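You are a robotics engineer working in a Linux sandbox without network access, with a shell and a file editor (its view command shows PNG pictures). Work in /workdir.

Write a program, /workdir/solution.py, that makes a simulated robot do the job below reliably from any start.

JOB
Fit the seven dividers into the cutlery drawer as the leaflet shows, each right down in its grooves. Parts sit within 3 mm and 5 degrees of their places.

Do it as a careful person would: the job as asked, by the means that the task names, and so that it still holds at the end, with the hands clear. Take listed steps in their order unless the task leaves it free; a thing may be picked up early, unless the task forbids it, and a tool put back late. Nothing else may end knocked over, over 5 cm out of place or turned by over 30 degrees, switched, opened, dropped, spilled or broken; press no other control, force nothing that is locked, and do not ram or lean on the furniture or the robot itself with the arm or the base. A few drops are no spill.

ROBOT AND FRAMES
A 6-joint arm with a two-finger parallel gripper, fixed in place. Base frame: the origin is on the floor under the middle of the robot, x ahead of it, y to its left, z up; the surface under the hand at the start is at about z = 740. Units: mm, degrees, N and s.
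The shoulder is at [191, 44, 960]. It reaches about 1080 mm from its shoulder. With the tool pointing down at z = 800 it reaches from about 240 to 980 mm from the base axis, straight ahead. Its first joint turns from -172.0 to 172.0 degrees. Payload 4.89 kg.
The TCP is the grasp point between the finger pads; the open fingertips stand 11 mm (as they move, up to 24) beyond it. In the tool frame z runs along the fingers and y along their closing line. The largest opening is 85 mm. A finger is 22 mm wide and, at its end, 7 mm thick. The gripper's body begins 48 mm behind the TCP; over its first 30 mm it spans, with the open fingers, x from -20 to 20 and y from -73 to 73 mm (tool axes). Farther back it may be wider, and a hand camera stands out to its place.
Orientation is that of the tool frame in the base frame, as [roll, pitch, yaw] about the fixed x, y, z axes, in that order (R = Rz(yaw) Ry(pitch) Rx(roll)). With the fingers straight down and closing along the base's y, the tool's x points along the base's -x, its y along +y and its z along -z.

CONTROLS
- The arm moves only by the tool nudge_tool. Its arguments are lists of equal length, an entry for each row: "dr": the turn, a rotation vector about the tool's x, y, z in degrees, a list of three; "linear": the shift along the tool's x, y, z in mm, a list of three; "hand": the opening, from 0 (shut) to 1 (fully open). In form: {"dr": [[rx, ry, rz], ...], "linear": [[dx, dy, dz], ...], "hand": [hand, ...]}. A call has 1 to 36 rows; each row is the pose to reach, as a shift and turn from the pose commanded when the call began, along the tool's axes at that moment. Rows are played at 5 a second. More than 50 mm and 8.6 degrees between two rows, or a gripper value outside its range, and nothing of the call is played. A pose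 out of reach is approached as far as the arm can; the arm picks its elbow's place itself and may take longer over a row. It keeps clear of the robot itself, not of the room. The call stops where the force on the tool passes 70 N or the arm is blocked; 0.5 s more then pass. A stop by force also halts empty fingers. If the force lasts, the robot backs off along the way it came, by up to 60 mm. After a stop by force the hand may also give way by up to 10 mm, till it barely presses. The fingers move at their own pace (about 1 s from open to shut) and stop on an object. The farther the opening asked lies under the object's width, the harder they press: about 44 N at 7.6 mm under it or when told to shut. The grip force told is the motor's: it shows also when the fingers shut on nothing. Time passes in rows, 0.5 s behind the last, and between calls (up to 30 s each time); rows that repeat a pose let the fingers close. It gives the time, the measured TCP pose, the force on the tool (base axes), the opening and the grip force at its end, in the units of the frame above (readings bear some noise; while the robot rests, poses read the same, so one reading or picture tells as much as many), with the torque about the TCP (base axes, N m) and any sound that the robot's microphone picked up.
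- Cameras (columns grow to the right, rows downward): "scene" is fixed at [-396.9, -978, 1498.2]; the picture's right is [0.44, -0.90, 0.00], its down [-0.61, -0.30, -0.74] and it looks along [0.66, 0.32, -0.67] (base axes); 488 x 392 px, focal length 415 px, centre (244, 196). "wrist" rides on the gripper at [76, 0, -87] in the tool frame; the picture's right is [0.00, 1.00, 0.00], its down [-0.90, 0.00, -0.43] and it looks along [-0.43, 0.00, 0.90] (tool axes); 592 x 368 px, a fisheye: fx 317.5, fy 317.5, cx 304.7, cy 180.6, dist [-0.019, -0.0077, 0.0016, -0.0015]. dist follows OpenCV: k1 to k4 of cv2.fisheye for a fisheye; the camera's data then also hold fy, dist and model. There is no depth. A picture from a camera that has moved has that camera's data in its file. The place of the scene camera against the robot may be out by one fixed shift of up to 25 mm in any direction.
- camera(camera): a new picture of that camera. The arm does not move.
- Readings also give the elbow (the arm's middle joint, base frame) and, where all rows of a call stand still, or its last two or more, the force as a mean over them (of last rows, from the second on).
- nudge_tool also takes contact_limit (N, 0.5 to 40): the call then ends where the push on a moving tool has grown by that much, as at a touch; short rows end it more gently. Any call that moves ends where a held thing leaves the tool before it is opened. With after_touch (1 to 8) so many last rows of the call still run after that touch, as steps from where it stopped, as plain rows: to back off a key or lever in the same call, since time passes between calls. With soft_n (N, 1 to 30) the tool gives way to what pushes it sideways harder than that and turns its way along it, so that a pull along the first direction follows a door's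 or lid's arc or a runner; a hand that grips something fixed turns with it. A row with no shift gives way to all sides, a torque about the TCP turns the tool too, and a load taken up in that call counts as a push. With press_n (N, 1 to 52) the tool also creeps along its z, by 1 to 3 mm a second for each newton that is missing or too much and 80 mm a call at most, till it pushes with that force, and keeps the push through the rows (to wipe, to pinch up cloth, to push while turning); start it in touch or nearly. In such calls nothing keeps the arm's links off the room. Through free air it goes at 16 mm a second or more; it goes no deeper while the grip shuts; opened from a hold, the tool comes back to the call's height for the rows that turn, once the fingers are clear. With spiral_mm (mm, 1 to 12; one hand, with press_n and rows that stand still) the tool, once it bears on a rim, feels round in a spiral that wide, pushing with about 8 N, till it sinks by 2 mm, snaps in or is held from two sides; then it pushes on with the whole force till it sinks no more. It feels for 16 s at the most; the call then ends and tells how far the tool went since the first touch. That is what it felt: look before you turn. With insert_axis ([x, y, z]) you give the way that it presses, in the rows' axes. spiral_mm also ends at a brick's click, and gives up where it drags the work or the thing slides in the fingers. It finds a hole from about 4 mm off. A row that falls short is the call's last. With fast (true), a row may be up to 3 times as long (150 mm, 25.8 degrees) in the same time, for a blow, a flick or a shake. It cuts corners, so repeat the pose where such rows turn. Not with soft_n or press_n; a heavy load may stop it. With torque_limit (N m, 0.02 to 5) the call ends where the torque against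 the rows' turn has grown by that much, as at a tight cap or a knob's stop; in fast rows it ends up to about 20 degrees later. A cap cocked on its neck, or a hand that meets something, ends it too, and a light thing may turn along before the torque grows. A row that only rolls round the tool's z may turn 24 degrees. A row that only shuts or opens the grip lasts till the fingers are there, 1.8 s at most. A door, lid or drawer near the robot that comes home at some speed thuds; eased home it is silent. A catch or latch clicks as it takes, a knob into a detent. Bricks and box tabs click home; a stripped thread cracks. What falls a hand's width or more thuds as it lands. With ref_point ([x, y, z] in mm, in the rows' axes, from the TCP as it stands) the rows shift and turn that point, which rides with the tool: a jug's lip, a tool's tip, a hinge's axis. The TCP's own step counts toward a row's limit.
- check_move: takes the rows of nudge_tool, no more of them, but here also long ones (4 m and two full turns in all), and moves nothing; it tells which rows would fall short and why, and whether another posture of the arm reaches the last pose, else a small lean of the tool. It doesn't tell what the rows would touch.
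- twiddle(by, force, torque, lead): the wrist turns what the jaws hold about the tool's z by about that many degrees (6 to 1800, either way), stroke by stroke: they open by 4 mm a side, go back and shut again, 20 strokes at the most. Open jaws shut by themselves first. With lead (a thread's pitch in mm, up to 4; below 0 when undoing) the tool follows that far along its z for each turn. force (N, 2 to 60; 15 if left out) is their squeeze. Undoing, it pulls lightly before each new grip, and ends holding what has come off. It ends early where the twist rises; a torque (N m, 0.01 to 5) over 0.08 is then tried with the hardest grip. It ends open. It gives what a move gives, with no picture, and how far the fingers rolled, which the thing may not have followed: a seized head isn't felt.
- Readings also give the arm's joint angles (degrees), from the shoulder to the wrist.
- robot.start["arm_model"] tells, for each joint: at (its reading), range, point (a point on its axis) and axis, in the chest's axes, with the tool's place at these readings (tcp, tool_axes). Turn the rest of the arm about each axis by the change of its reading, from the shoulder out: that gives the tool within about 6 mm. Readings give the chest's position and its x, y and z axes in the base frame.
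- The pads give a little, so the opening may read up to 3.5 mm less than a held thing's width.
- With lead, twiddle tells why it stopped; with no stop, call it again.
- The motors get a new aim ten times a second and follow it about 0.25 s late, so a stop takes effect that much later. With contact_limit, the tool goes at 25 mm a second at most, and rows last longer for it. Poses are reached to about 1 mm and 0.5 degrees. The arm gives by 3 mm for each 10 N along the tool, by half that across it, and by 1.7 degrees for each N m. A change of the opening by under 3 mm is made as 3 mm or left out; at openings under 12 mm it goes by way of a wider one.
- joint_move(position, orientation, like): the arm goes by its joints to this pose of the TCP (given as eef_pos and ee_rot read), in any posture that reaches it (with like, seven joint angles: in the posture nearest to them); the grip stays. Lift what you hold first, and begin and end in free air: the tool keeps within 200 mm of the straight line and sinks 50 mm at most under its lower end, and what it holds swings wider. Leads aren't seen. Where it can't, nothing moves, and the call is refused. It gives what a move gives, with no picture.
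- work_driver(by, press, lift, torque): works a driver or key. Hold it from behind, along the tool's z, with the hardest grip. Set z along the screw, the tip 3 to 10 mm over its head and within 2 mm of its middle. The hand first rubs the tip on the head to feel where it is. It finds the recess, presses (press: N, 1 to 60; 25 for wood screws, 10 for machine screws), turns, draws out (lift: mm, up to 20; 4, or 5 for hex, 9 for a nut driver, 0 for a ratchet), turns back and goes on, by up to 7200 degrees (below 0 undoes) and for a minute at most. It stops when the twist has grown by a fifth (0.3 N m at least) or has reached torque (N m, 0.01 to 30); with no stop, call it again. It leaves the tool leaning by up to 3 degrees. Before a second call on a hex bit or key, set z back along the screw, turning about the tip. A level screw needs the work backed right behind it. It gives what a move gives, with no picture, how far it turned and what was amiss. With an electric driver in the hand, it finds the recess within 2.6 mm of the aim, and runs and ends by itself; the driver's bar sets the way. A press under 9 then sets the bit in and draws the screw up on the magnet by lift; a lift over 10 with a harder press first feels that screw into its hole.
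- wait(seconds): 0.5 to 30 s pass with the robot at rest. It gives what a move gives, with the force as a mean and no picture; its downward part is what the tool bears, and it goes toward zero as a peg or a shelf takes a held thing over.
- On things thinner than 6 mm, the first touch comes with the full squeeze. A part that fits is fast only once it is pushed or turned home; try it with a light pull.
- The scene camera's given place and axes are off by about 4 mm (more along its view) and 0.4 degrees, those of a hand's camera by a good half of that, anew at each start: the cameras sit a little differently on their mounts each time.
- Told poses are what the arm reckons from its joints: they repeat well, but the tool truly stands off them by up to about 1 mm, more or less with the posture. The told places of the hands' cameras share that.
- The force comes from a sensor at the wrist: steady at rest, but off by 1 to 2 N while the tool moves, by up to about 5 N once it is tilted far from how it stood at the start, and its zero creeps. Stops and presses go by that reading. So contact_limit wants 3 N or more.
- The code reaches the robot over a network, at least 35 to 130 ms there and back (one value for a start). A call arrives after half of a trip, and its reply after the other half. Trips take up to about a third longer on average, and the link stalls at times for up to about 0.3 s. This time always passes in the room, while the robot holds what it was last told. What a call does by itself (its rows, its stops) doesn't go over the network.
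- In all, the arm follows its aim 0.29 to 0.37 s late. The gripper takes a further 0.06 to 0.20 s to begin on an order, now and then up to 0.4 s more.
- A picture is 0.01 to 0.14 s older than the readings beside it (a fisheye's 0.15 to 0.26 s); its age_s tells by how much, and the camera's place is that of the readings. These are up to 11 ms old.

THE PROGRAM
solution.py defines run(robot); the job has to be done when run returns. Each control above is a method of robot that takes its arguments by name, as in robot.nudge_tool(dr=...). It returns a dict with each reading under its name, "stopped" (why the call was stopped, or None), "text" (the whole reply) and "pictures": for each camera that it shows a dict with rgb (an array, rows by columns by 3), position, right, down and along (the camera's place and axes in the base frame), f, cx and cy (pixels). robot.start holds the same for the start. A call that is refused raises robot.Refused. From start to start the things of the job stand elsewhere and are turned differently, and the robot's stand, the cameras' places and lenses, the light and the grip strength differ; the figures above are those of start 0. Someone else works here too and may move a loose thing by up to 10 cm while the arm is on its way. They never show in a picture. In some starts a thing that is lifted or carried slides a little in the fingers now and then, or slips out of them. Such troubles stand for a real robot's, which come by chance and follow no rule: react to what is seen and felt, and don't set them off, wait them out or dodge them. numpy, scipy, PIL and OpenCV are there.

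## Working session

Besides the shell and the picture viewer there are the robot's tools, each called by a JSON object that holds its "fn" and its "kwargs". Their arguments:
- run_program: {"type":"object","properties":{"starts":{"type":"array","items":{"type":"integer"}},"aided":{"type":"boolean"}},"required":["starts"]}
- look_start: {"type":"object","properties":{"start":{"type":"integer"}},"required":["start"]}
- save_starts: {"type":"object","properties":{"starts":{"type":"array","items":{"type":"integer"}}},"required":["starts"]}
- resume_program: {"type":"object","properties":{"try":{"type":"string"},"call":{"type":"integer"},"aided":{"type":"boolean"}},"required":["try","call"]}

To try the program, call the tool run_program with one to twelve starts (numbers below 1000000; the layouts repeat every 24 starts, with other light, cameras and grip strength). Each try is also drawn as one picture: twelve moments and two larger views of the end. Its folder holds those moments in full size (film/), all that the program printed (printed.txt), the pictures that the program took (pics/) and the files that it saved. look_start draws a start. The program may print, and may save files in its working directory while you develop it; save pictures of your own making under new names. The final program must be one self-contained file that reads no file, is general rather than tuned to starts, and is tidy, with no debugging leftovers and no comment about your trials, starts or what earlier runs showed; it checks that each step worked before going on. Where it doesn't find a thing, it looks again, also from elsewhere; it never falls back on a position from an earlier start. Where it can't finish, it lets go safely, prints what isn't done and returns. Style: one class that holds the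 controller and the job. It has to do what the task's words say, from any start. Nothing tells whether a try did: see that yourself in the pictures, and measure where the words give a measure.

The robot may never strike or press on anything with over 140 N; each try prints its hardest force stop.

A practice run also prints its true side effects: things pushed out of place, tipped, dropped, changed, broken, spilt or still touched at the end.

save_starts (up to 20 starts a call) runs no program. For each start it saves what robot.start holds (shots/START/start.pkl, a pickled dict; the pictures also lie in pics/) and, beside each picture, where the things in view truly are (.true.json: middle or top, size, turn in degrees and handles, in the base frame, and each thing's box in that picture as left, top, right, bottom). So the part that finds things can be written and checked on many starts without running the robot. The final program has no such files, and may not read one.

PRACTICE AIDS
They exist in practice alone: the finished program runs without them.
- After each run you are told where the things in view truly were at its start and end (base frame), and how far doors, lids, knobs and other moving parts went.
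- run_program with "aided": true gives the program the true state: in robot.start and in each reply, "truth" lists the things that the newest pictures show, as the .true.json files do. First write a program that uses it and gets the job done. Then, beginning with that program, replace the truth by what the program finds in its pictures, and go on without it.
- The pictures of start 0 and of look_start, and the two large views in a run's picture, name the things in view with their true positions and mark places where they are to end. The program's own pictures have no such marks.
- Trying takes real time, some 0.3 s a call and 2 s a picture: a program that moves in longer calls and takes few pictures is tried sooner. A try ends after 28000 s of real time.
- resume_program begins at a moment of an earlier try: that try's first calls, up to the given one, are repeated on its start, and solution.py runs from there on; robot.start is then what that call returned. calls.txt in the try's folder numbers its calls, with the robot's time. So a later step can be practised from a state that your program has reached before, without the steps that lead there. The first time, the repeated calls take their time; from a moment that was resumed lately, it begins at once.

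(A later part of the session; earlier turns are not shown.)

```bash
cd /workdir; cat src/d_job.py
```

```text
    # Finding things

    def others(self, with_held=None, apart_from=None):
        """What may hide other things: the seated dividers, and the held one in the given view."""
        things = [(SHAPES[kind], self.drawer @ place) for kind, place in self.seated if place is not apart_from]
        return things + ([(SHAPES[self.held.kind], with_held.tool @ self.held.pose)] if with_held else [])

    def standing(self):
        """All dividers whose places are known."""
        return self.others() + [(SHAPES[kind], pose) for kind, pose in self.loose]

    def obstacles(self):
        return self.standing() + [(SHAPES["drawer"], self.drawer), (HANDLE, self.drawer)]

    def survey(self):
        """Looks over the bench, each time from other places, for the drawer and the loose dividers."""
        scene = self.robot.start["pictures"]["scene"]
        middle = np.array(scene["position"])
        middle += np.array(scene["along"]) * (TABLE - middle[2]) / scene["along"][2]
        widen, shift = 1 + 0.15 * (self.surveys % 5), (0, 50, -50)[self.surveys % 3]
        self.surveys += 1
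        self.hand = OPEN
        views = []
        for radius, turn in ((500, 40), (500, 15), (500, -10), (600, -30), (790, -33), (790, -15), (700, 30)):
            bearing = heading(middle - ARM_BASE) + turn * widen
            self.travel(within_reach(unpolar(radius + shift, bearing, SURVEY_HEIGHT, 180, 0, bearing + 180)))
            views.append(self.look())
        if self.wood is None:
            self.cast = np.median([view.tint[::8, ::8] for view in views], axis=(0, 1, 2))
        known, self.loose = self.loose, []
        drawers = self.candidates(views, self.plan(views, "drawer", middle, 5, (RIM,)), "drawer", 1, [])
        if not drawers:
            return False
        close = [self.look_at(apply(drawers[0], [0, 0, RIM]), *view) for view in
                 ((300, 140, 15), (250, 70, 0), (240, 0, 20), (330, 0, 0), (250, -70, 20), (300, -140, 0))]
        if not self.calibrate(close, views, drawers[0]):
            return False
        again, self.views = bool(self.views), views + close
        plan = self.plan(self.views, "divider", middle, 3, (24, 36, 48))
        for kind in ("long", "cross", "short"):
            taken = [(SHAPES["drawer"], self.drawer)] + [(SHAPES[k], pose) for k, pose in self.loose]
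            found = self.candidates(views, plan, kind, self.missing(kind), taken)
            unmoved = [pose for pose in found if any(norm((pose - old)[:2, 3]) < 8 for _, old in known)]
            # A single one at a new place has fallen or been moved and may stand awry; it is left for a closer look.
            if again and len(found) == len(unmoved) + 1:
                found = unmoved
            self.loose += [(kind, pose) for pose in sorted(found, key=lambda pose: polar(pose)[0])]
        return True

    def missing(self, kind):
        """How many dividers of a kind are neither seated nor known to stand ready."""
        return sum(step[0] == kind for step in STEPS) - sum(part[0] == kind for part in self.seated + self.loose)

    def locate(self, kind, point):
        """The pose, in any attitude, of a divider near a point, if one is seen there."""
        self.hand = OPEN
        views = [self.look_at(point, 300, *view) for view in
                 ((150, 0), (90, -20), (35, -15), (0, 15), (-35, -15), (-90, -20))]
        drawer, share = self.measure(views, "drawer", self.drawer, self.others(), 15, 3)
        LOG("  drawer", round(share, 2), np.round(untwist(inv(self.drawer) @ drawer), 1))  # DEV
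        if share < 0.55:
            return None
        self.drawer = drawer
        shape, pivot, fits = SHAPES[kind], np.array([0, 0, HEIGHT / 2]), []
        others = self.standing() + [(SHAPES["drawer"], self.drawer)]
        middle, score = self.stray(views, kind, point, 60, 3)
        swing = span(300 / shape.length, 3)
        pose = self.search(views, shape, middle @ frame(*-pivot), others, pivot, flanks=1,
                           y=span(6, 9), z=span(6, 9), roll=span(16, 9), pitch=swing, yaw=swing)
        pose, _ = self.fit(views, shape, pose, others, FALLEN, pivot)
        for roll, yaw in product((0, 180), repeat=2):
            way = pose @ frame(*pivot, roll=roll, yaw=yaw) @ frame(*-pivot)
            way = self.search(views, shape, way, others, flanks=0, x=span(15, 41))
            fits.append(self.fit(views, shape, way, others, FALLEN, pivot, reaches=(2, 1.5, 1.5)))
        pose, shares = max(fits, key=lambda fit: fit[1].sum() + 0.04 * fit[0][2, 2])
        LOG("  located", kind, round(score, 2), np.round([f[1] for f in fits], 2).tolist(), np.round(apply(pose, pivot), 1), np.round(angles(pose), 1), "coarse", np.round(middle[:3, 3]), np.round(angles(middle)))  # DEV
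        return pose if score > 0.2 and shares[0] > 0.5 else None

    def calibrate(self, views, far_views, guess):
        """Finds, from views all round the drawer, its pose, its colour and how the camera sits on the hand."""
        shape, known, fits = SHAPES["drawer"], self.mount_error, []
        for way, depth in product(WAYS["drawer"], (0, -7, 7)):
            self.mount_error = frame(z=depth)
            pose = frame(*guess[:2, 3], TABLE, yaw=heading(guess[:, 0]) + way)
            others = [(SHAPES[kind], pose @ place) for kind, place in self.seated]
            pose = self.search(views, shape, pose, others, x=span(15, 21), y=span(15, 21), yaw=span(2, 9))
            pose, _ = self.fit(views, shape, pose, others, ON_TABLE, mount=MOUNT, reaches=(7, 5, 3, 2, 1.5, 1.5))
            shares = [self.fit([view], shape, pose, others, FIXED, reaches=(1.5,))[1].mean() for view in views]
            fits.append((shares, pose, self.mount_error))
        shares, pose, mount_error = max(fits, key=lambda fit: sum(fit[0]))
        LOG("calibrated", np.round(untwist(mount_error), 2), np.round(pose[:3, 3], 1), np.round(shares, 2))  # DEV
        if np.mean(shares) < 0.65:
            self.mount_error = known
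            return False
        self.mount_error, self.trims = mount_error, 0
        others = [(SHAPES[kind], pose @ place) for kind, place in self.seated]
        self.drawer, _ = self.fit(views + far_views, shape, pose, others, ON_TABLE, mount=MOUNT)
        LOG("  refined", np.round(untwist(self.mount_error), 2))  # DEV
        if self.wood is None:
            floor = apply(pose, list(product(span(100, 9), span(40, 9), [FLOOR])))[None]
            self.wood = np.median([sample(view.tint, project(view.lens, apply(inv(view.told), floor)))[..., 0]
                                   for view in views[2:4]])
        return True

    def check_drawer(self, view):
        """Measures the drawer anew. Returns whether it is still where it was."""
        pose, share = self.measure([view], "drawer", self.drawer, self.others(view), 6, 1.5)
        change = untwist(inv(self.drawer) @ pose)
        LOG("  drawer moved", np.round(change, 2))  # DEV
        if share < 0.6 or norm(change[:2]) > 4 or abs(change[5]) > 1:
            return False
        self.drawer = pose
        return True

    def check_held(self, spread, view, **steps):
        """Measures how the divider lies in the fingers, which may be off by these steps. Returns if it was seen."""
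        shape, pivot = SHAPES[self.held.kind], apply(inv(self.held.pose), [0, 0, 17])
        pose = self.search([view], shape, view.tool @ self.held.pose, [], pivot, doubt=0.03, **steps)
        if self.held.kind != "short":
            self.trim_turn(view, pose, pivot)
        pose, (flanks, ends) = self.fit([view], shape, pose, [], spread, pivot, reaches=(1.5, 1.5))
        LOG("  held", *np.round([flanks, ends], 2), np.round(untwist(inv(frame(*pivot)) @ inv(view.tool @ self.held.pose) @ pose @ frame(*pivot)), 2), self.reading["width"])  # DEV
        if flanks < 0.35 or ends < 0.25:
            return False
        self.held.pose = inv(view.tool) @ pose
        return True

    def follow_held(self, view, touched=False):
        """A divider may slide down and droop in the fingers; one that has touched something may have swung."""
        swing = 12 if touched else SHAPES[self.held.kind].length / 60
        return self.holds() and self.check_held(IN_HAND, view, x=span(1.5, 7) if touched else span(0.6, 3),
                                                y=span(0.8, 5), z=np.arange(-26, 13, 0.5),
                                                pitch=span(swing, 2 * int(2 * swing) + 3))

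    def trim_mount(self, change):
        """Moves the camera's place on the hand by a change given in the tool's frame."""
        self.mount_error = inv(self.told_mount) @ change @ self.told_mount @ self.mount_error

    def trim_lean(self):
        """The pads centre the divider between them, so any offset that the camera sees comes of its own lean."""
        offset, far = apply(self.held.pose, [0, 0, HEIGHT])[1], 250
        self.trim_mount(twist(np.array([0, 0, 0, -np.degrees(offset / far), 0, 0]), (0, 0, far)))
        self.held.pose = frame(y=-offset) @ self.held.pose

    def trim_turn(self, view, pose, pivot):
        """The pads square the divider up, so the mean of the turns that the camera sees is the camera's own."""
        seen, (flanks, _) = self.fit([view], SHAPES[self.held.kind], pose, [], ASKEW, pivot, reaches=(2, 1.5, 1.5))
        turn, held = angles(inv(pose) @ seen)[2], inv(view.tool) @ pose
        LOG("  turn", round(turn, 2), round(flanks, 2))  # DEV
        if flanks > 0.5 and abs(turn) < 0.8:
            self.trims += 1
            self.trim_mount(held @ twist(np.array([0, 0, 0, 0, 0, -turn / (self.trims + 1)]), pivot) @ inv(held))

    def inspect(self, views, kind, place):
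        """How far the top of the divider at a place stands off where it belongs, if one is seen there."""
        self.drawer, _ = self.fit(views, SHAPES["drawer"], self.drawer, self.others(), STANDING)
        shape, pose = SHAPES[kind], self.drawer @ place
        others = self.others(apart_from=place) + [(SHAPES["drawer"], self.drawer)]
        found = self.search(views, shape, pose, others, flanks=0.7, doubt=0.03, y=span(1, 5), z=np.arange(-1, 42, 0.5))
        found, shares = self.fit(views, shape, found, others, IN_DRAWER)
        tops = np.array([[-shape.length / 2, 0, HEIGHT], [shape.length / 2, 0, HEIGHT]])
        off = apply(inv(pose) @ found, tops) - tops
        LOG("  check", np.round(shares, 2), np.round(off.ravel(), 1))  # DEV
        return abs(off).max() if shares[0] > 0.65 else None

    # Handling a divider

    def places(self, kind, place):
        """The poses in which a divider sits at its place; those that are alike at both ends have two."""
        return [self.drawer @ place @ frame(yaw=way) for way in ((0,) if kind == "long" else (0, 180))]

    def choose_grip(self, kind, pose, place):
        """The tool's pose in the divider's frame: upright and near the middle as far as the arm's reach allows."""
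        best = None
        for (rank, along), way, lean in product(enumerate(GRIP_POINTS[kind]), (0, 180), (0, -8, -15, -22, -29)):
            grip = frame(along, 0, GRIP_HEIGHT, roll=180, yaw=way) @ frame(pitch=lean)
            if kind == "cross" and (along > 0) != (way == 0):
                continue
            ends = [[raised(part @ grip, rise) for rise in (0, 75)] for part in [pose] + self.places(kind, place)]
            fine = [all(map(reachable, end)) for end in ends]
            cost = rank // 2 - lean / 3 + abs(posture(ends[0][0])[2]) / 200
            if fine[0] and any(fine[1:]) and (best is None or cost < best[0]):
                best = cost, grip

    def holds(self):
        return self.held is not None and -3.5 < self.reading["width"] - SHAPES[self.held.kind].thickness < 2

    def approach(self, kind, pose, place):
        """Goes above a standing divider and measures it from there. Returns its pose and the grip, if it is there.

        One that is off its known place is looked at again from right above, and then has to match better.
        """
        self.hand = AJAR
        for least in (0.6, 0.7, 0.7):
            grip = self.choose_grip(kind, pose, place)
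            if grip is None or not self.travel(raised(pose @ grip, 75)):
                break
            # A strip beside the divider may outvote it in the wider search, so the better fit decides.
            views, swing = [self.look()], 1 + 300 / SHAPES[kind].length
            seen, share = max((self.measure(views, kind, pose, self.obstacles(), shift, swing, WAYS[kind])
                               for shift in (2.5, 8)), key=lambda fit: fit[1])
            LOG("  pick", kind, np.round(untwist(inv(pose) @ seen), 1), "grip", np.round(grip[0, 3]), np.round(polar(pose @ grip)))  # DEV
            if share < least:
                break
            if (abs(untwist(inv(pose) @ seen)[[0, 1, 5]]) < (6, 3.5, 2.5)).all():
                return seen, grip
            pose = seen
        return None, None

    def take(self, kind, pose, grip):
        """Takes a divider by its faces and lifts it. Returns whether it is in the hand and still held deeply."""
        if not (self.move(raised(pose @ grip, 45), rest=0) and self.move(pose @ grip, step=8, contact_limit=12)):
            return False
        self.grip(SHUT)
        # The pads square the divider up between them; along them it stays where it stood.
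        x, _, z, _, pitch, _ = untwist(inv(pose @ grip) @ self.tool())
        self.held = SimpleNamespace(kind=kind, pose=inv(grip @ frame(x, 0, z, pitch=pitch)), home=pose)
        if not self.holds():
            return False
        self.check_held(GRIPPED, self.look(), x=span(4, 33), y=span(3, 25))
        start = self.aim
        lifted = self.move(raised(start, 20), step=7, rest=0) and self.move(raised(start, 75), step=25)
        if not (lifted and self.follow_held(self.look())):
            return False
        self.trim_lean()
        return inv(self.held.pose)[2, 3] < GRIP_HEIGHT + 8

    def tool_for(self, place):
        """The tool's pose that seats the held divider."""
        poses = [pose @ inv(self.held.pose) for pose in self.places(self.held.kind, place)]
        return min(poses, key=lambda pose: (not reachable(at_height(pose, CARRY_HEIGHT)),
                                            abs(posture(pose)[2] - posture(self.aim)[2])))

    def near_side(self):
        """The sign of the drawer's y on the robot's side of it."""
        return np.sign(apply(inv(self.drawer), ARM_BASE)[1])

    def carry(self, goal):
        """Brings the held divider above a pose of the tool, keeping over the table and short of the leaflet."""
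        start, goal = (within_reach(at_height(pose, CARRY_HEIGHT)) for pose in (self.aim, goal))
        away = -self.near_side() * self.drawer[:3, 1]
        ends = apply(self.held.pose, np.outer(span(SHAPES[self.held.kind].length / 2, 2), [1, 0, 0]))
        stops = []
        for pose in [start] + path(start, goal, 30, 6.5):
            too_far = max(0, ((apply(pose, ends) - self.drawer[:3, 3]) @ away).max() - 175)
< truncated lines 247-261 >
... lower(self, place, aside):
        """Lets the divider down its grooves, giving way sideways and circling where it catches.

        One that catches step after step has an end on the rim and is turning in the fingers, so that is given up.
        """
        seat, tare, catches = self.tool_for(place), self.force(), 0
        shift = aside * (seat @ self.held.pose)[:3, 1]
        if not self.move(frame(*shift) @ raised(seat, 51), step=3):
            return False
        # The arm stops in steps of a millimetre; this takes the nearest one.
        shift[:2] += np.round(((self.aim - self.tool()) @ self.held.pose)[:2, 3])
        for rise in (49, 47, 45, 43, 41, 38, 32, 26, 23, 20, 14):
            for radius in (0, 1.0, 1.8, 2.6):
                pose = frame(*shift) @ raised(seat, rise)
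                circle = [frame(radius * np.cos(a), radius * np.sin(a)) @ pose for a in np.arange(9) * np.pi / 4]
                if not (self.play(circle + [pose] * 4) if radius else self.move(pose, step=3, rest=4)):
                    return False
                push = self.force() - tare
                LOG("    ", rise, radius, "F", np.round(self.drawer[:3, :3].T @ push, 1), "T", np.round(self.drawer[:3, :3].T @ self.reading["ft_torque"], 2), "at", np.round((inv(self.drawer) @ self.tool() @ self.held.pose)[:3, 3] - place[:3, 3], 1))  # DEV
                if norm(push[:2]) > 0.9:
                    shift[:2] += np.clip(0.3 * push[:2], -0.8, 0.8)
                if push[2] < (1.2 if rise > 35 else 2.5):
                    break
            catches = catches + 1 if radius else 0
            if catches > 5 or push[2] > 8:
                return False
        for rise in (8, 4, 2, 0, -1.5, -3, -4.5, -6, -8, -10):
            if not self.move(frame(*shift) @ raised(seat, rise), step=3):
                return False
            if (self.force() - tare)[2] > 6:
                break
        LOG("  seated", round(self.tool()[2, 3] - seat[2, 3], 1), np.round(self.force() - tare, 1), np.round(shift, 1))  # DEV
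        return True

    def insert(self, place):
        """Seats the held divider, lifting it clear to begin anew where it catches."""
        if not self.carry(self.tool_for(place)):
            return False
        above = self.aim
        for aside in (0, 1.5, -1.5):
            if self.line_up(place, touched=aside != 0) and self.lower(place, aside):
                return True
            LOG("INSERT FAILED")  # DEV
            if not self.holds():
                break
            self.move(at_height(self.aim, above[2, 3]), above, step=8)
        return False

    def put_back(self):
        """Stands the divider in the hand, if there is one, where it came from, and lets go."""
        if self.holds():
            LOG("PUT BACK")  # DEV
            home = self.held.home @ inv(self.held.pose)
            if norm((home - self.aim)[:2, 3]) > 30:
                self.carry(home)
            if self.move(at_height(home, self.aim[2, 3]), raised(home, 45), step=20):
                self.move(raised(home, -8), step=4, contact_limit=5)
        self.let_go()

    def let_go(self):
        self.grip(AJAR)
        self.held, self.released_at = None, self.aim[:3, 3]
        self.move(raised(self.aim, 35), step=12, rest=0)

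    def settle(self, kind, place):
        """Looks from both sides whether a divider is right down at its place, and presses on it if it stands high."""
        grip = self.choose_grip(kind, self.drawer @ place, place)
        for _ in range(0 if grip is None else 3):
            self.hand, views = AJAR, []
            for side in (-70, 70):
                self.travel(within_reach(raised(self.drawer @ place @ grip, 100) @ frame(y=side)))
                views.append(self.look())
            off = self.inspect(views, kind, place)
            if off is None or off < 2.7:
                return off is not None
            LOG("PRESS")  # DEV
            self.hand = SHUT
            if self.move(raised(self.drawer @ place @ grip, 75)):
                self.move(raised(self.drawer @ place @ grip, 20), step=4, contact_limit=15)
        return False

    # Standing up a fallen divider

    def perch(self):
        """A spot on the drawer's front or back where the level hand can stand a divider, and the way to its free end.

        The hand points along the spot's y, and back along the arm, which keeps the wrist up off the table.
        """
        near = self.near_side()
        for (x, y, z), way in product(((-211, 117, PANEL), (196, 106, RIM)), (1, -1)):
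            spot = self.drawer @ frame(x, y * near, z, yaw=90 * way)
            tool = spot @ frame(28 * near * way, 0, HEIGHT / 2, roll=-90)
            if posture(tool)[3] > 0.45 and reachable(tool) and reachable(at_height(tool, CARRY_HEIGHT)):
                return spot, near * way
        return None, None

    def pinches(self, kind, flat, grips, goal):
        """Ways to take a fallen divider by its edges and bring it to a goal, those with most room first.

        Each has a cost, the tool's pose with the fingertips at the upper face, the opening, and the frame to carry.
        """
        shape, ways = SHAPES[kind], []
        around = np.vstack([apply(pose, other.points) for other, pose in self.obstacles()])
        roll, pitch, yaw = angles(flat)
        carried = frame(*flat[:3, 3], np.clip((roll + 45) % 90 - 45, -12, 12), pitch, yaw)
        for (x, y, turn), way in product(grips, (0, 180)):
            tool = carried @ frame(x, y, pitch=np.clip(pitch, -20, 20) - pitch) @ frame(roll=180, yaw=turn + way)
            edges = [span(shape.length / 2, 2), [y]] if turn else [[x], span(HEIGHT / 2, 2)]
            corners = apply(inv(tool) @ flat, list(product(*edges, span(shape.thickness / 2, 2))))
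            opening = np.ptp(corners[:, 1]) + 8
            tool = tool @ frame(z=min(10, corners[1::2, 2].max()) - fingertip(opening))
            hand = np.vstack([gripper_boxes(opening), HAND_CAMERA])
            in_way = hidden(apply(inv(tool @ frame(z=5)), around), np.array([0, 0, 1e5]), hand).sum()
            if all(map(reachable, (tool, tool @ frame(z=-60), goal @ inv(carried) @ tool))):
                cost = in_way + np.hypot(x, y) / 30 + turn / 30 + abs(posture(tool)[2]) / 200
                ways.append((cost, tool, opening, carried))
        LOG("  pinches", np.round(sorted(way[0] for way in ways), 1)[:8])  # DEV
        return sorted(ways, key=lambda way: way[0])

    def pinch(self, tool, opening):
        """Feels its way down beside a fallen divider, and grips it if the fingertips get past its upper face."""
        self.hand = opening / 85
        if not self.travel(tool @ frame(z=-70)):
            return False
        if self.move(tool @ frame(z=-8), step=5, rest=0, contact_limit=5):
            self.move(tool @ frame(z=14), step=2, contact_limit=4)
        depth = (inv(tool) @ self.tool())[2, 3]
        LOG("  pinch depth", round(depth, 1), self.force())  # DEV
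        if depth > 1:
            self.grip(SHUT)
            LOG("  pinched", self.reading["width"], round(opening), round((inv(tool) @ self.tool())[2, 3], 1), self.force())  # DEV
            if self.reading["width"] > 2:
                return True
            self.grip(opening / 85)
        self.move(tool @ frame(z=-70), step=12)
        return False

    def shift(self, kind, carried, goal):
        """Brings a pinched divider to a goal, or back where it lay if that fails, and sets it down by touch."""
        self.held = SimpleNamespace(kind=kind, pose=inv(self.tool()) @ carried)
        end, gripped = goal @ inv(self.held.pose), self.aim
        arrived = self.move(raised(gripped, 50), step=5, contact_limit=8) and self.carry(end)
        if self.reading["width"] > 2:
            end = end if arrived else gripped
            if not arrived or self.move(raised(end, 40), step=20):
                self.move(raised(end, -8), step=2.5, contact_limit=4)
        LOG("  set down", arrived, np.round(untwist(inv(end) @ self.tool()), 1), self.reading["width"])  # DEV
        self.grip(np.clip(self.reading["width"] + 10, 58, 85) / 85)
        self.held, self.released_at = None, self.aim[:3, 3]
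        self.move(self.aim @ frame(z=-45), step=9)
        return arrived

    def slide(self, kind, flat, grips, goal):
        """Sets the shut fingertips on a divider that leaves them no room and draws it to where there is more."""
        shape, ways = SHAPES[kind], []
        face = apply(flat, list(product(span(shape.length / 2 - 2, 9), span(HEIGHT / 2 - 2, 2), [shape.thickness / 2])))
        tool = min((frame(*face.mean(0) + [0, 0, fingertip(0)], 180, 0, heading(flat[:, 1]) + way) for way in (0, 180)),
                   key=lambda tool: (not reachable(tool), abs(posture(tool)[2])))
        for step in ((70, 0), (-70, 0), (0, 30), (0, -30)):
            way = frame(*flat[:2, :2] @ step)
            before, after = (abs((inv(self.drawer) @ pose)[1, 3]) for pose in (flat, way @ flat))
            blocked = any(hidden(apply(inv(pose), face), apply(inv(pose) @ way, face), other.boxes).any()
                          for other, pose in self.obstacles())
            if reachable(tool) and reachable(way @ tool) and after < max(before + 10, 125) and not blocked:
                ways += [(pinch[0], way) for pinch in self.pinches(kind, way @ flat, grips, goal)[:1]]
        self.hand = SHUT
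        if not (ways and self.travel(raised(tool, 70))):
            return None
        # Something unseen may block the best way, so each try takes another.
        _, way = sorted(ways, key=lambda way: way[0])[self.slides % len(ways)]
        self.slides += 1
        LOG("  slide", np.round(self.drawer[:3, :3].T @ way[:3, 3]), np.round([w[0] for w in ways], 1))  # DEV
        self.move(raised(tool, -4), step=2.5, contact_limit=3)
        LOG("  slide from", np.round(untwist(inv(tool) @ self.tool()), 1), self.force())  # DEV
        self.move(way @ raised(self.aim, -1), step=4, contact_limit=6)
        LOG("  slide to", np.round(untwist(inv(tool) @ self.tool()), 1), self.force())  # DEV
        point = apply(self.aim, [0, 0, fingertip(0)])
        self.move(raised(self.aim, 60), step=12)
        return point

    def turn_up(self, kind, pose):
        """Lays a fallen divider on the perch or, if it lies there, stands it up. Returns where it has been put."""
        shape, (spot, out) = SHAPES[kind], self.perch()
        if spot is None or pose[2, 2] < -0.7:
            return None
        # The divider's middle, with z out of its upper face and y towards its top edge.
        flat = pose @ frame(z=HEIGHT / 2, roll=90, yaw=180 * (pose[2, 1] > 0))
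        goal = spot @ frame(-47 * out, 0, shape.thickness / 2)
        grips = [(x, 0, 0) for x in span(min(shape.length / 2 - 12, 100), 9)]
        if norm(untwist(inv(goal) @ flat)) < 25:
            goal, grips = spot @ frame(z=HEIGHT / 2, roll=90), [(28 * out, 0, 0)]
        elif kind == "short" and abs(angles(flat)[1]) < 10:
            grips += [(0, y, 90) for y in span(12, 3)]
        for _, tool, opening, carried in self.pinches(kind, flat, grips, goal)[:3]:
            if self.pinch(tool, opening):
                return goal[:3, 3] if self.shift(kind, carried, goal) else None
        return self.slide(kind, flat, grips, goal)

    def recover(self, kind):
        """Finds a divider that has got out of the hand and gets it upright. Returns whether it then stands ready."""
        score = 0
        if self.released_at is not None:
            middle, score = self.stray(self.views, kind, self.released_at, FALL_RADIUS, 5)
        if score < 0.15:
            middle, score = self.stray(self.views, kind, self.drawer[:3, 3], 560, 7)
        point = middle[:3, 3]
        LOG("RECOVER", kind, round(score, 2), np.round(point), np.round(apply(inv(self.drawer), point)))  # DEV
        for _ in range(5):
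            pose = self.locate(kind, point) if point is not None and polar(frame(*point))[0] > 350 else None
            if pose is None:
                break
            if abs(angles(pose)[0]) < 15 and abs(angles(pose)[1]) < 25:
                self.loose.insert(0, (kind, pose))
                return True
            point = self.turn_up(kind, pose)
        return False

    # The job

    def fetch(self, kind, place):
        """Takes the next divider of that kind in hand, and takes it anew if it slips as it is lifted."""
        _, pose = self.loose.pop([part[0] for part in self.loose].index(kind))
        for _ in range(3):
            pose, grip = self.approach(kind, pose, place)
            if pose is None:
                break
            if self.take(kind, pose, grip):
                return True
            LOG("TAKE FAILED", self.held is not None, self.holds())  # DEV
            self.put_back()
        return False

    def fit_divider(self, kind, place):
        """Fetches a divider and seats it. Wherever a step fails, it looks round and begins anew."""
        for _ in range(ATTEMPTS):
            if not self.missing(kind) or self.recover(kind):
                if self.fetch(kind, place) and self.insert(place):
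                    self.let_go()
                    if self.settle(kind, place):
                        return True
                else:
                    self.put_back()
            LOG("AGAIN")  # DEV
            if self.survey() and self.settle(kind, place):
                return True
        return False

    def run(self):
        if any(self.survey() for _ in range(4)):
            for kind, place in STEPS:
                LOG("=====", kind, place[:2, 3], self.reading["clock"])  # DEV
                if not self.fit_divider(kind, place):
                    break
                self.seated.append((kind, place))
            LOG("===== final check", self.reading["clock"])  # DEV
            self.seated = [step for step in self.seated if self.settle(*step)]
        else:
            print("The drawer was not found.")
        self.hand = OPEN
        self.travel(within_reach(at_height(self.aim, SURVEY_HEIGHT)))
        for number, (kind, place) in enumerate(STEPS, 1):
            if not any(place is done for _, done in self.seated):
                print(f"Not done: divider {number}, a {kind} one, is not seen right down in its grooves.")


def run(robot):
    DrawerFitter(robot).run()


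def LOG(*words):  # DEV
    with open("log.txt", "a") as file:  # DEV
        print(*words, file=file)  # DEV


def DUMP(self, reply):  # DEV
    import pickle, copy  # DEV
    self.count = getattr(self, "count", 0) + 1  # DEV
    LOG("  pic", self.count)  # DEV
    state = {k: copy.deepcopy(v) for k, v in vars(self).items() if k not in ("robot", "reading", "views")}  # DEV
    state["reading"] = {k: v for k, v in self.reading.items() if k != "pictures"}  # DEV
    state["truth"] = reply.get("truth")  # DEV
    with open("states.pkl", "ab") as file:  # DEV
        pickle.dump(state, file)  # DEV
```

```bash
cd /workdir; grep -n STOP runs/036_start23/log.txt | grep -v "changed by as much" | cut -c1-500; echo; head -5 runs/036_start23/calls.txt | cut -c1-300; grep -n -i "70 N\|force" runs/036_start23/calls.txt | head; ls runs/036_start23; sed -n 245,262p src/d_job.py
```

```text
1331:STOP stopped in row 18: the force on the tool passed its limit at 143 N (the readings are from after the stop); the commanded pose is now the measured one 61.6, 23.0, 0.0, 106.6, 128.2, 81.1, -11.0] | elbow: [144.9, -142.9, 1350.9] | joints allow a turn about the tool's z of: [180.0, -160.0] | chest position: [0.1, -0.2, 959.9] | chest axes: [[1.0, 0.0, 0.0], [0.0, 1.0, 0.0], [0.0, 0.0, 1.0]] | stops so far: 1, the hardest at 143 N | stopped in row 18: the force on the tool passed its limit
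1362:STOP stopped in row 7: the force on the tool passed its limit at 118 N (the readings are from after the stop); the commanded pose is now the measured one -62.2, 23.6, 0.0, 105.7, 127.4, 80.3, -10.4] | elbow: [145.0, -147.1, 1350.0] | joints allow a turn about the tool's z of: [180.0, -160.0] | chest position: [0.1, -0.2, 959.9] | chest axes: [[1.0, 0.0, 0.0], [0.0, 1.0, 0.0], [0.0, 0.0, 1.0]] | stops so far: 2, the hardest at 143 N | stopped in row 7: the force on the tool passed its limit 
1363:STOP stopped in row 7: the force on the tool passed its limit at 106 N (the readings are from after the stop); the commanded pose is now the measured one 22.4, 0.0, 107.4, 127.6, 80.3, -11.2] | elbow: [141.0, -140.2, 1352.9] | joints allow a turn about the tool's z of: [180.0, -160.0] | chest position: [0.1, -0.2, 959.9] | chest axes: [[1.0, 0.0, 0.0001], [0.0, 1.0, 0.0], [-0.0001, 0.0, 1.0]] | stops so far: 3, the hardest at 143 N | stopped in row 7: the force on the tool passed its limit 
1387:STOP stopped in row 18: the force on the tool passed its limit at 162 N (the readings are from after the stop); the commanded pose is now the measured one 61.6, 23.1, 0.0, 106.2, 127.5, 81.0, -11.6] | elbow: [144.9, -144.1, 1351.0] | joints allow a turn about the tool's z of: [180.0, -160.0] | chest position: [0.1, -0.2, 959.9] | chest axes: [[1.0, 0.0, 0.0], [0.0, 1.0, 0.0], [0.0, 0.0, 1.0]] | stops so far: 4, the hardest at 162 N | stopped in row 18: the force on the tool passed its limit

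1 2.5 s nudge_tool
2 2.5 s camera
3 5.5 s nudge_tool
4 5.5 s camera
5 8.5 s nudge_tool
calls.txt
film
film.png
log.txt
pics
printed.txt
solution.py
states.pkl
        for pose in [start] + path(start, goal, 30, 6.5):
            too_far = max(0, ((apply(pose, ends) - self.drawer[:3, 3]) @ away).max() - 175)
            stops.append(within_reach(frame(*-too_far * away) @ pose))
        return self.move(start, *stops, goal, step=40)

    def line_up(self, place, touched):
        """Comes down to just above the grooves, measuring divider and drawer in the same pictures."""
        view = self.look()
        if not (self.follow_held(view, touched) and self.check_drawer(view)):
            return False
        seat = self.tool_for(place)
        if not self.move(at_height(seat, self.aim[2, 3]), raised(seat, RIM - FLOOR + 8), step=20):
            return False
        view = self.look()
        return self.follow_held(view) and self.check_drawer(view)

    def lower(self, place, aside):
        """Lets the divider down its grooves, giving way sideways and circling where it catches.
```

```bash
cd /workdir; cat src/c_vision.py; cat dev/dropper.py
```

```text
    # Seeing

    def look(self):
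        self.take_bearings()
        reply = self.robot.camera(camera="wrist")
        DUMP(self, reply)  # DEV
        return self.view_from(reply["pictures"]["wrist"], self.reading["width"])

    def view_from(self, picture, width):
        told = camera_pose(picture)
        image = picture["rgb"].astype(np.float32)
        logs = np.log(cv2.GaussianBlur(image, (0, 0), 0.7) + 3)
        image *= 200 / np.percentile(image, 90)
        image = 28 * np.sqrt(image + 30)
        return SimpleNamespace(lens=picture, told=told, tool=told @ inv(self.told_mount), fingers=gripper_boxes(width),
                               image=image, votes=edge_votes(image), tint=logs[..., :2] - logs[..., 1:])

    def look_at(self, point, distance, spin, pitch):
        """A view of a point, with the camera turned by spin from the robot's side of the hand."""
        turned = frame(roll=180, yaw=heading(point - ARM_BASE) + 180 + spin) @ frame(pitch=pitch)
        ahead = apply(turned @ self.told_mount, [0, -0.2 * distance, distance])
        self.travel(within_reach(frame(*point - ahead) @ turned))
        return self.look()

    def colour(self, view, kind):
        """How much each pixel looks like that kind of thing, and whether it is clear of the fingers."""
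        red, yellow = np.moveaxis(view.tint, 2, 0)
        colour = (yellow - self.cast[1] - 0.1) / 0.1 if kind == "drawer" else (red - self.wood - 0.08) / 0.07
        clear = np.ones(red.shape, np.float32)
        for box in view.fingers:
            outline = project(view.lens, apply(inv(self.told_mount @ self.mount_error), list(product(*box))))
            cv2.fillConvexPoly(clear, cv2.convexHull(outline.astype(np.int32)), 0)
        return np.clip(colour, 0, 1).astype(np.float32), clear

    def plan(self, views, kind, middle, cell, heights):
        """A map from above of where, within reach, the views agree on a kind's colour at all these heights."""
        steps = np.arange(-660.0, 661, cell)
        ground = np.dstack(np.broadcast_arrays(middle[0] + steps, middle[1] + steps[:, None], TABLE))
        total = weights = 0
        for view in views:
            camera = view.told @ self.mount_error
            colour, clear = self.colour(view, kind)
            pixels = [project(view.lens, apply(inv(camera), ground + [0, 0, z])) for z in heights]
            sight = camera[:3, 3] - ground
            steep = (sight[..., 2] / norm(sight, axis=2)) ** (6 if kind == "drawer" else 2)
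            weight = steep * np.min([sample(clear, p) for p in pixels], 0)
            total = total + weight * np.mean([sample(colour, p) for p in pixels], 0)
            weights = weights + weight
        near = abs(norm((ground - ARM_BASE)[..., :2], axis=2) - 710) < 420
        return SimpleNamespace(fill=(near * total / (weights + 1e-3)).astype(np.float32), ground=ground, cell=cell)

    def edges(self, view, shape, pose, others):
        """A shape's visible edge points, with their pixels, their normals there and how far each moves with it."""
        camera = view.told @ self.mount_error
        relative = inv(camera) @ pose
        points = apply(relative, shape.points)
        pixels = project(view.lens, points)
        run = project(view.lens, points + 0.1 * shape.runs @ relative[:3, :3].T) - pixels
        rows, columns = view.image.shape[:2]
        seen = (pixels > 4).all(1) & (pixels < [columns - 5, rows - 5]).all(1)
        seen &= norm(run, axis=1) * norm(points, axis=1) > 0.025 * view.lens["f"]
        for boxes, where in [(shape.boxes, pose), (view.fingers, view.tool)] + [(s.boxes, p) for s, p in others]:
            seen[seen] = ~hidden(apply(inv(where) @ pose, shape.skin[seen]), apply(inv(where), camera[:3, 3]), boxes)
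        points, pixels, run = points[seen], pixels[seen], run[seen]
        normals = run[:, ::-1] * [-1, 1] / norm(run, axis=1)[:, None]
        slope = np.stack([((project(view.lens, points + 0.01 * axis) - pixels) * normals).sum(1) / 0.01
                          for axis in np.eye(3)], 1)
        own = slope @ relative[:3, :3]
        return SimpleNamespace(view=view, relative=relative, points=shape.points[seen], pixels=pixels, normals=normals,
                               own=own, mount=-np.c_[slope, np.radians(np.cross(points, slope))],
                               flank=abs(own[:, 1]) > abs(own[:, 0]))

    def search(self, views, shape, pose, others, pivot=(0, 0, 0), flanks=0.5, doubt=0.0, **steps):
        """The pose that most edges vote for, on a grid of steps along the named axes of this one.

        Flanks have the given part of the say, and ends and grooves the rest. Each axis that moves costs doubt.
        """
        grid = np.array(list(product(*(np.atleast_1d(steps.get(axis, 0)) for axis in AXES))), float)
        turns = Rotation.from_rotvec(grid[:, 3:], degrees=True).as_matrix()
        shifts = grid[:, :3] + pivot - turns @ pivot
        sightings = [self.edges(view, shape, pose, others) for view in views]
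        totals = np.bincount(np.concatenate([seen.flank for seen in sightings]), minlength=2)
        scores = -doubt * np.tanh(abs(grid) / 2).sum(1)
        for seen in sightings:
            weights = (np.array([1 - flanks, flanks]) / (totals + 1))[seen.flank.astype(int)]
            every = np.maximum(1, totals // 250)[seen.flank.astype(int)]
            use = (np.arange(len(weights)) % every == 0) & (weights > 0)
            band = np.round(np.arctan2(*seen.normals[use].T[::-1]) * 8 / np.pi) % 8 * len(seen.view.image)
            for part in np.array_split(np.arange(len(grid)), len(grid) // 1000 + 1) if use.any() else ():
                points = seen.points[use] @ turns[part].transpose(0, 2, 1) + shifts[part, None]
                pixels = project(seen.view.lens, apply(seen.relative, points).astype(np.float32))
                pixels[..., 1] = np.clip(pixels[..., 1], 0, len(seen.view.image) - 1) + band
                scores[part] += sample(seen.view.votes, pixels) @ (weights * every)[use]
        return pose @ twist(grid[np.argmax(scores)], pivot)

    def fit(self, views, shape, pose, others, spread, pivot=(0, 0, 0), mount=FIXED, reaches=(3, 2, 1.5, 1.5)):
        """Draws a shape's edges onto the pictures'. Returns the pose and the shares found of flanks and of ends."""
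        spread = np.r_[spread, mount]
        moved = np.zeros(12)
        for reach in reaches:
            rows = [np.column_stack([*nearest_edges(seen.view.image, seen.pixels, seen.normals, reach), seen.flank,
                                     seen.own, np.radians(np.cross(seen.points - pivot, seen.own)), seen.mount])
                    for seen in (self.edges(view, shape, pose, others) for view in views) if len(seen.points)]
            if not rows:
                return pose, np.zeros(2)
            rows = np.vstack(rows)
            offset, strength, flank, moves = rows[:, 0], rows[:, 1], rows[:, 2] > 0, rows[:, 3:]
            if shape.thickness < 20 and len(views) == 1:
                moves[np.ix_(flank, [0, 2, 4])] = 0
            step = np.zeros(12)
            for _ in range(5):
                miss = offset - moves @ step
                weight = np.clip((strength - 4) / 30, 0, 1) / (1 + (3 * miss / reach) ** 2) ** 2
                step = np.linalg.solve(moves.T @ (moves * weight[:, None]) + np.diag(spread ** -2.0),
                                       moves.T @ (weight * offset) - moved / spread ** 2)
            moved += step
            pose = pose @ twist(step[:6], pivot)
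            self.mount_error = self.mount_error @ twist(step[6:])
        found = (abs(miss) < 0.9) & (strength > 8)
        return pose, np.array([found[group].sum() / (group.sum() + 1) for group in (flank, ~flank)])

    def measure(self, views, kind, pose, others, shift, swing, ways=(0,)):
        """Fits a thing that stands within shift and swing of a pose, trying each of the ways round."""
        shape, fits = SHAPES[kind], []
        for way in ways:
            start = pose @ frame(yaw=way)
            along, across, turn = span(1.4 * shift, 25), span(shift, 21), span(swing, 13)
            if kind == "drawer" or len(views) > 1:
                start = self.search(views, shape, start, others, x=along, y=across, yaw=turn)
            else:
                start = self.search(views, shape, start, others, flanks=1, y=span(shift, 41), yaw=turn)
                start = self.search(views, shape, start, others, flanks=0, x=span(2 * shift, 81))
            found, shares = self.fit(views, shape, start, others, STANDING)
            fits.append((found, shares.mean()))
        LOG("  measure", kind, np.round([f[1] for f in fits], 2))  # DEV
        return max(fits, key=lambda fit: fit[1])

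    def candidates(self, views, plan, kind, count, taken):
        """Up to count things of a kind that stand on a plan, apart from those already taken."""
        shape, fill, found = SHAPES[kind], plan.fill.copy(), []
        for other, pose in taken:
            offsets = abs(apply(inv(pose), plan.ground)[..., :2])
            fill[(offsets < [other.length / 2 + 20, other.thickness / 2 + 20]).all(2)] = 0
        for column, row, turn, score in best_bars(fill, plan.cell, shape.length, shape.thickness, 16, count):
            if score > 0.25 + 17 / shape.length:
                guess = frame(*plan.ground[row, column] + [0, 0, 0 if kind == "drawer" else RACK], yaw=turn)
                pose, share = self.measure(views, kind, guess, taken, 10, 1 + 600 / shape.length, WAYS[kind])
                LOG("  candidate", kind, round(score, 2), np.round(pose[:2, 3]), round(heading(pose[:, 0])))  # DEV
                if kind == "drawer" or share > 0.55:
                    found.append(pose)
        return found

    def stray(self, views, kind, middle, radius, cell):
        """The middle, in any attitude, of a divider whose colour no known one explains, and how well it matches."""
        half = radius + SHAPES[kind].length / 2
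        corner = apply(inv(self.drawer), middle) * [1, 1, 0] - [half, half, cell]
        size = np.array([2 * half, 2 * half, PANEL + HEIGHT + 4 * cell]) // cell
        points = (np.moveaxis(np.indices(size.astype(int)), 0, 3) * cell + corner).astype(np.float32)
        total = weights = 0
        for view in views:
            relative = inv(view.told @ self.mount_error) @ self.drawer
            colour, clear = self.colour(view, "divider")
            for shape, pose in self.standing():
                outline = project(view.lens, apply(relative @ inv(self.drawer) @ pose, shape.skin))
                cv2.fillConvexPoly(clear, cv2.convexHull(outline.astype(np.int32)), 0)
            pixels = project(view.lens, apply(relative, points)).reshape(len(points), -1, 2)
            weight = sample(cv2.erode(clear, np.ones((5, 5))), pixels).reshape(points.shape[:3])
            near = (abs(points) < [350, 250, PANEL]).all(3) & (weight > 0)
            weight[near] *= ~hidden(points[near], inv(relative)[:3, 3], CARCASS)
            total = total + weight * sample(colour, pixels).reshape(weight.shape)
            weights = weights + weight
        pose, score = best_plate((total / (weights + 0.4)) ** 2, cell, SHAPES[kind], radius)
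        return self.drawer @ frame(*corner) @ pose, score



class Dropper(DrawerFitter):  # DEV
    """drops each divider once, at a random moment of the carry"""
    def insert(self, place):
        n = len(self.seated)
        if n in getattr(self, "dropped", ()) or n not in DROPS:
            return super().insert(place)
        self.dropped = getattr(self, "dropped", ()) + (n,)
        rng = np.random.default_rng(int(abs(self.drawer[0, 3]) * 1000) + n + 5)
        rows = []
        real = self.play
        self.play = lambda poses, **o: rows.extend(poses) or True
        self.carry(self.tool_for(place))
        del self.play
        k = rng.integers(3, max(4, min(12, len(rows) - 3)))
        LOG("DROP at", k, "of", len(rows))
        self.play(rows[:k - 2]) if k > 2 else None
        rest = rows[k - 2:k + 2]
        r = np.round([untwist(inv(self.aim) @ pose) for pose in rest], 1)
        self.reading = self.robot.nudge_tool(dr=r[:, 3:].tolist(), linear=r[:, :3].tolist(), hand=[0, 0.16, 0.16, 0.16][-len(r):])
        self.aim = self.tool()
        self.grip(0.16)
        return False

    def look(self):
        self.take_bearings()
        reply = self.robot.camera(camera="wrist")
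        DUMP(self, reply)
        self.truth = reply.get("truth")
        return self.view_from(reply["pictures"]["wrist"], self.reading["width"])

    def locate(self, kind, point):
        pose = super().locate(kind, point)
        things = [t for t in (self.truth or []) if t["name"].startswith(kind)]
        if things:
            t = min(things, key=lambda t: norm(np.array(t["centre"]) - point))
            LOG("  truth", t["centre"], t["yaw"], t["tilt"], t["foot_top_z"], "in drawer frame", np.round(apply(inv(self.drawer), t["centre"])))
        return pose


DROPS = (1, 2, 3, 4, 5, 6)
ATTEMPTS = 4


def run(robot):
    Dropper(robot).run()
```

```bash
cd /workdir; sed -n 1305,1395p runs/036_start23/log.txt | cut -c1-210 | grep -v "^  off"
```

```text
  pinch depth -69.8 [2.4 1.  3.8]
STOP stopped in row 5: the force on the tool changed by as much as was asked; the commanded pose now lies on the row's line, as far along as the tool got h: 76.8 | grasp_force: 0.2 | joint angles: [-60.5, 25.1,
  pinch depth -53.8 [2.3 0.4 1.2]
  pinches [55.2 57.6 59.4 61.8 68.1 72.2 82.8 87.9]
  pinches [ 3.8 12.4 28.6 29.8 29.9 30.8 38.5 47.4]
  slide [-29.   5.   0.] [55.2  3.8]
STOP stopped in row 7: the force on the tool changed by as much as was asked; the commanded pose now lies on the row's line, as far along as the tool got h: 0.0 | grasp_force: 35.2 | joint angles: [-56.6, 29.5,
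  slide from [ -0.9  -0.2 -10.    0.1  -0.2  -0. ] [2.  0.4 1.9]
  slide to [29.1 -0.5 -8.9  0.1 -0.2 -0. ] [ 1.53 -0.82  0.12]
  pic 344
  pic 345
  pic 346
  pic 347
  pic 348
  pic 349
  measure drawer [0.88]
  drawer 0.88 [ 0.2 -0.   0.2  0.  -0.   0.1]
  located short 0.78 [[0.7, 0.73], [0.7, 0.73], [0.71, 0.73], [0.7, 0.74]] [ 479.2 -390.7  746.7] [ 99.   -0.3 -50.6] coarse [ 478. -392.  746.] [ 71.   2. 128.]
  truth [479.0, -391.0, 746.0] 39.0 99 [740.0, 753.0] in drawer frame [-248.   72.    6.]
  pinches [38.6 42.8 43.8 44.4 50.2 60.4 67.9 70.1]
STOP stopped in row 18: the force on the tool passed its limit at 143 N (the readings are from after the stop); the commanded pose is now the measured one 61.6, 23.0, 0.0, 106.6, 128.2, 81.1, -11.0] | elbow: [1
STOP stopped in row 6: the force on the tool changed by as much as was asked; the commanded pose now lies on the row's line, as far along as the tool got  [-60.3, 25.3, 0.0, 110.9, 134.5, 81.1, 80.0] | elbow: [
  pinch depth -53.3 [ 1.6 -0.5  1.7]
STOP stopped in row 3: the force on the tool changed by as much as was asked; the commanded pose now lies on the row's line, as far along as the tool got 0, 106.6, 131.0, 80.8, -11.4] | elbow: [154.0, -157.8, 1
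  pinch depth -69.2 [2.1 1.1 3.7]
  pinches [56.2 58.4 59.1 61.8 65.6 73.2 82.8 85.4]
  pinches [ 3.8 11.4 27.6 28.9 29.8 29.8 36.5 43.4]
  slide [-11. -69.   0.] [56.2  3.8]
STOP stopped in row 7: the force on the tool changed by as much as was asked; the commanded pose now lies on the row's line, as far along as the tool got  [-56.5, 29.4, 0.0, 111.5, 141.0, 90.1, 84.2] | elbow: [
  slide from [-0.  -0.9 -9.2 -0.1 -0.1  0.3] [1.8 0.1 0.6]
STOP stopped in row 4: the force on the tool changed by as much as was asked; the commanded pose now lies on the row's line, as far along as the tool got  0.0, 112.2, 141.2, 90.1, 84.3] | elbow: [179.0, -168.0,
  slide to [ 1.1 -5.4 -9.   0.  -0.1  0.3] [-0.9  4.4 12.7]
  pic 350
  pic 351
  pic 352
  pic 353
  pic 354
  pic 355
  measure drawer [0.87]
  drawer 0.87 [-0.1 -0.6  0.1 -0.  -0.   0.1]
  located short 0.75 [[0.78, 0.77], [0.78, 0.76], [0.78, 0.78], [0.78, 0.76]] [ 478.9 -390.9  746.9] [ 79.9   0.3 128.5] coarse [ 480. -390.  748.] [ 63.  -0. 131.]
  truth [479.0, -391.0, 746.0] 39.0 99 [740.0, 753.0] in drawer frame [-248.   73.    6.]
  pinches [42.6 45.8 48.4 53.2 53.8 72.  72.4 78.9]
STOP stopped in row 4: the force on the tool changed by as much as was asked; the commanded pose now lies on the row's line, as far along as the tool got 25.5, 0.0, 107.8, 131.8, 80.3, -10.9] | elbow: [152.0, -
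  pinch depth -63.7 [ 2.8 -1.7  4.1]
STOP stopped in row 7: the force on the tool passed its limit at 118 N (the readings are from after the stop); the commanded pose is now the measured one -62.2, 23.6, 0.0, 105.7, 127.4, 80.3, -10.4] | elbow: [1
STOP stopped in row 7: the force on the tool passed its limit at 106 N (the readings are from after the stop); the commanded pose is now the measured one 22.4, 0.0, 107.4, 127.6, 80.3, -11.2] | elbow: [141.0, -
  pinches [56.2 59.1 59.4 61.8 64.6 75.2 82.8 87.4]
  pinches [ 3.8 15.4 29.9 30.6 34.8 38.8 41.5 43.4]
  slide [-29.   5.   0.] [56.2  3.8]
STOP stopped in row 7: the force on the tool changed by as much as was asked; the commanded pose now lies on the row's line, as far along as the tool got  [-56.6, 29.5, 0.0, 111.3, 140.8, 89.8, 84.9] | elbow: [
  slide from [ 0.5  0.1 -9.2 -0.   0.2  0.1] [ 1.6 -0.2  1.1]
  slide to [29.9 -0.3 -7.8 -0.   0.2  0.1] [ 1.3  -1.09  0.28]
  pic 356
  pic 357
  pic 358
  pic 359
  pic 360
  pic 361
  measure drawer [0.87]
  drawer 0.87 [ 0.1  0.  -0.2 -0.  -0.   0. ]
  located short 0.78 [[0.72, 0.8], [0.72, 0.81], [0.72, 0.8], [0.72, 0.81]] [ 479.3 -390.8  746.5] [ 80.9   0.2 129.6] coarse [ 479. -392.  746.] [-68.  -0. -51.]
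  truth [479.0, -391.0, 746.0] 39.0 99 [740.0, 753.0] in drawer frame [-248.   73.    6.]
  pinches [41.6 45.8 45.8 47.4 51.2 62.4 67.1 71.9]
STOP stopped in row 18: the force on the tool passed its limit at 162 N (the readings are from after the stop); the commanded pose is now the measured one 61.6, 23.1, 0.0, 106.2, 127.5, 81.0, -11.6] | elbow: [1
STOP stopped in row 4: the force on the tool changed by as much as was asked; the commanded pose now lies on the row's line, as far along as the tool got .0, 106.7, 131.7, 81.4, -11.2] | elbow: [157.0, -161.1, 
  pinch depth -63.2 [ 2.7 -0.8  4.5]
STOP stopped in row 5: the force on the tool changed by as much as was asked; the commanded pose now lies on the row's line, as far along as the tool got  [-60.6, 25.2, 0.0, 111.2, 134.9, 80.5, 80.0] | elbow: [
  pinch depth -53.1 [ 1.1 -0.5  0.8]
  pinches [55.1 56.4 59.2 61.8 73.6 75.2 77.4 82.8]
  pinches [ 3.8 13.4 28.6 29.8 29.9 31.8 38.4 39.5]
  slide [-11. -69.   0.] [55.1  3.8]
STOP stopped in row 7: the force on the tool changed by as much as was asked; the commanded pose now lies on the row's line, as far along as the tool got  [-56.5, 29.6, 0.0, 111.0, 140.4, 90.0, 83.8] | elbow: [
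```

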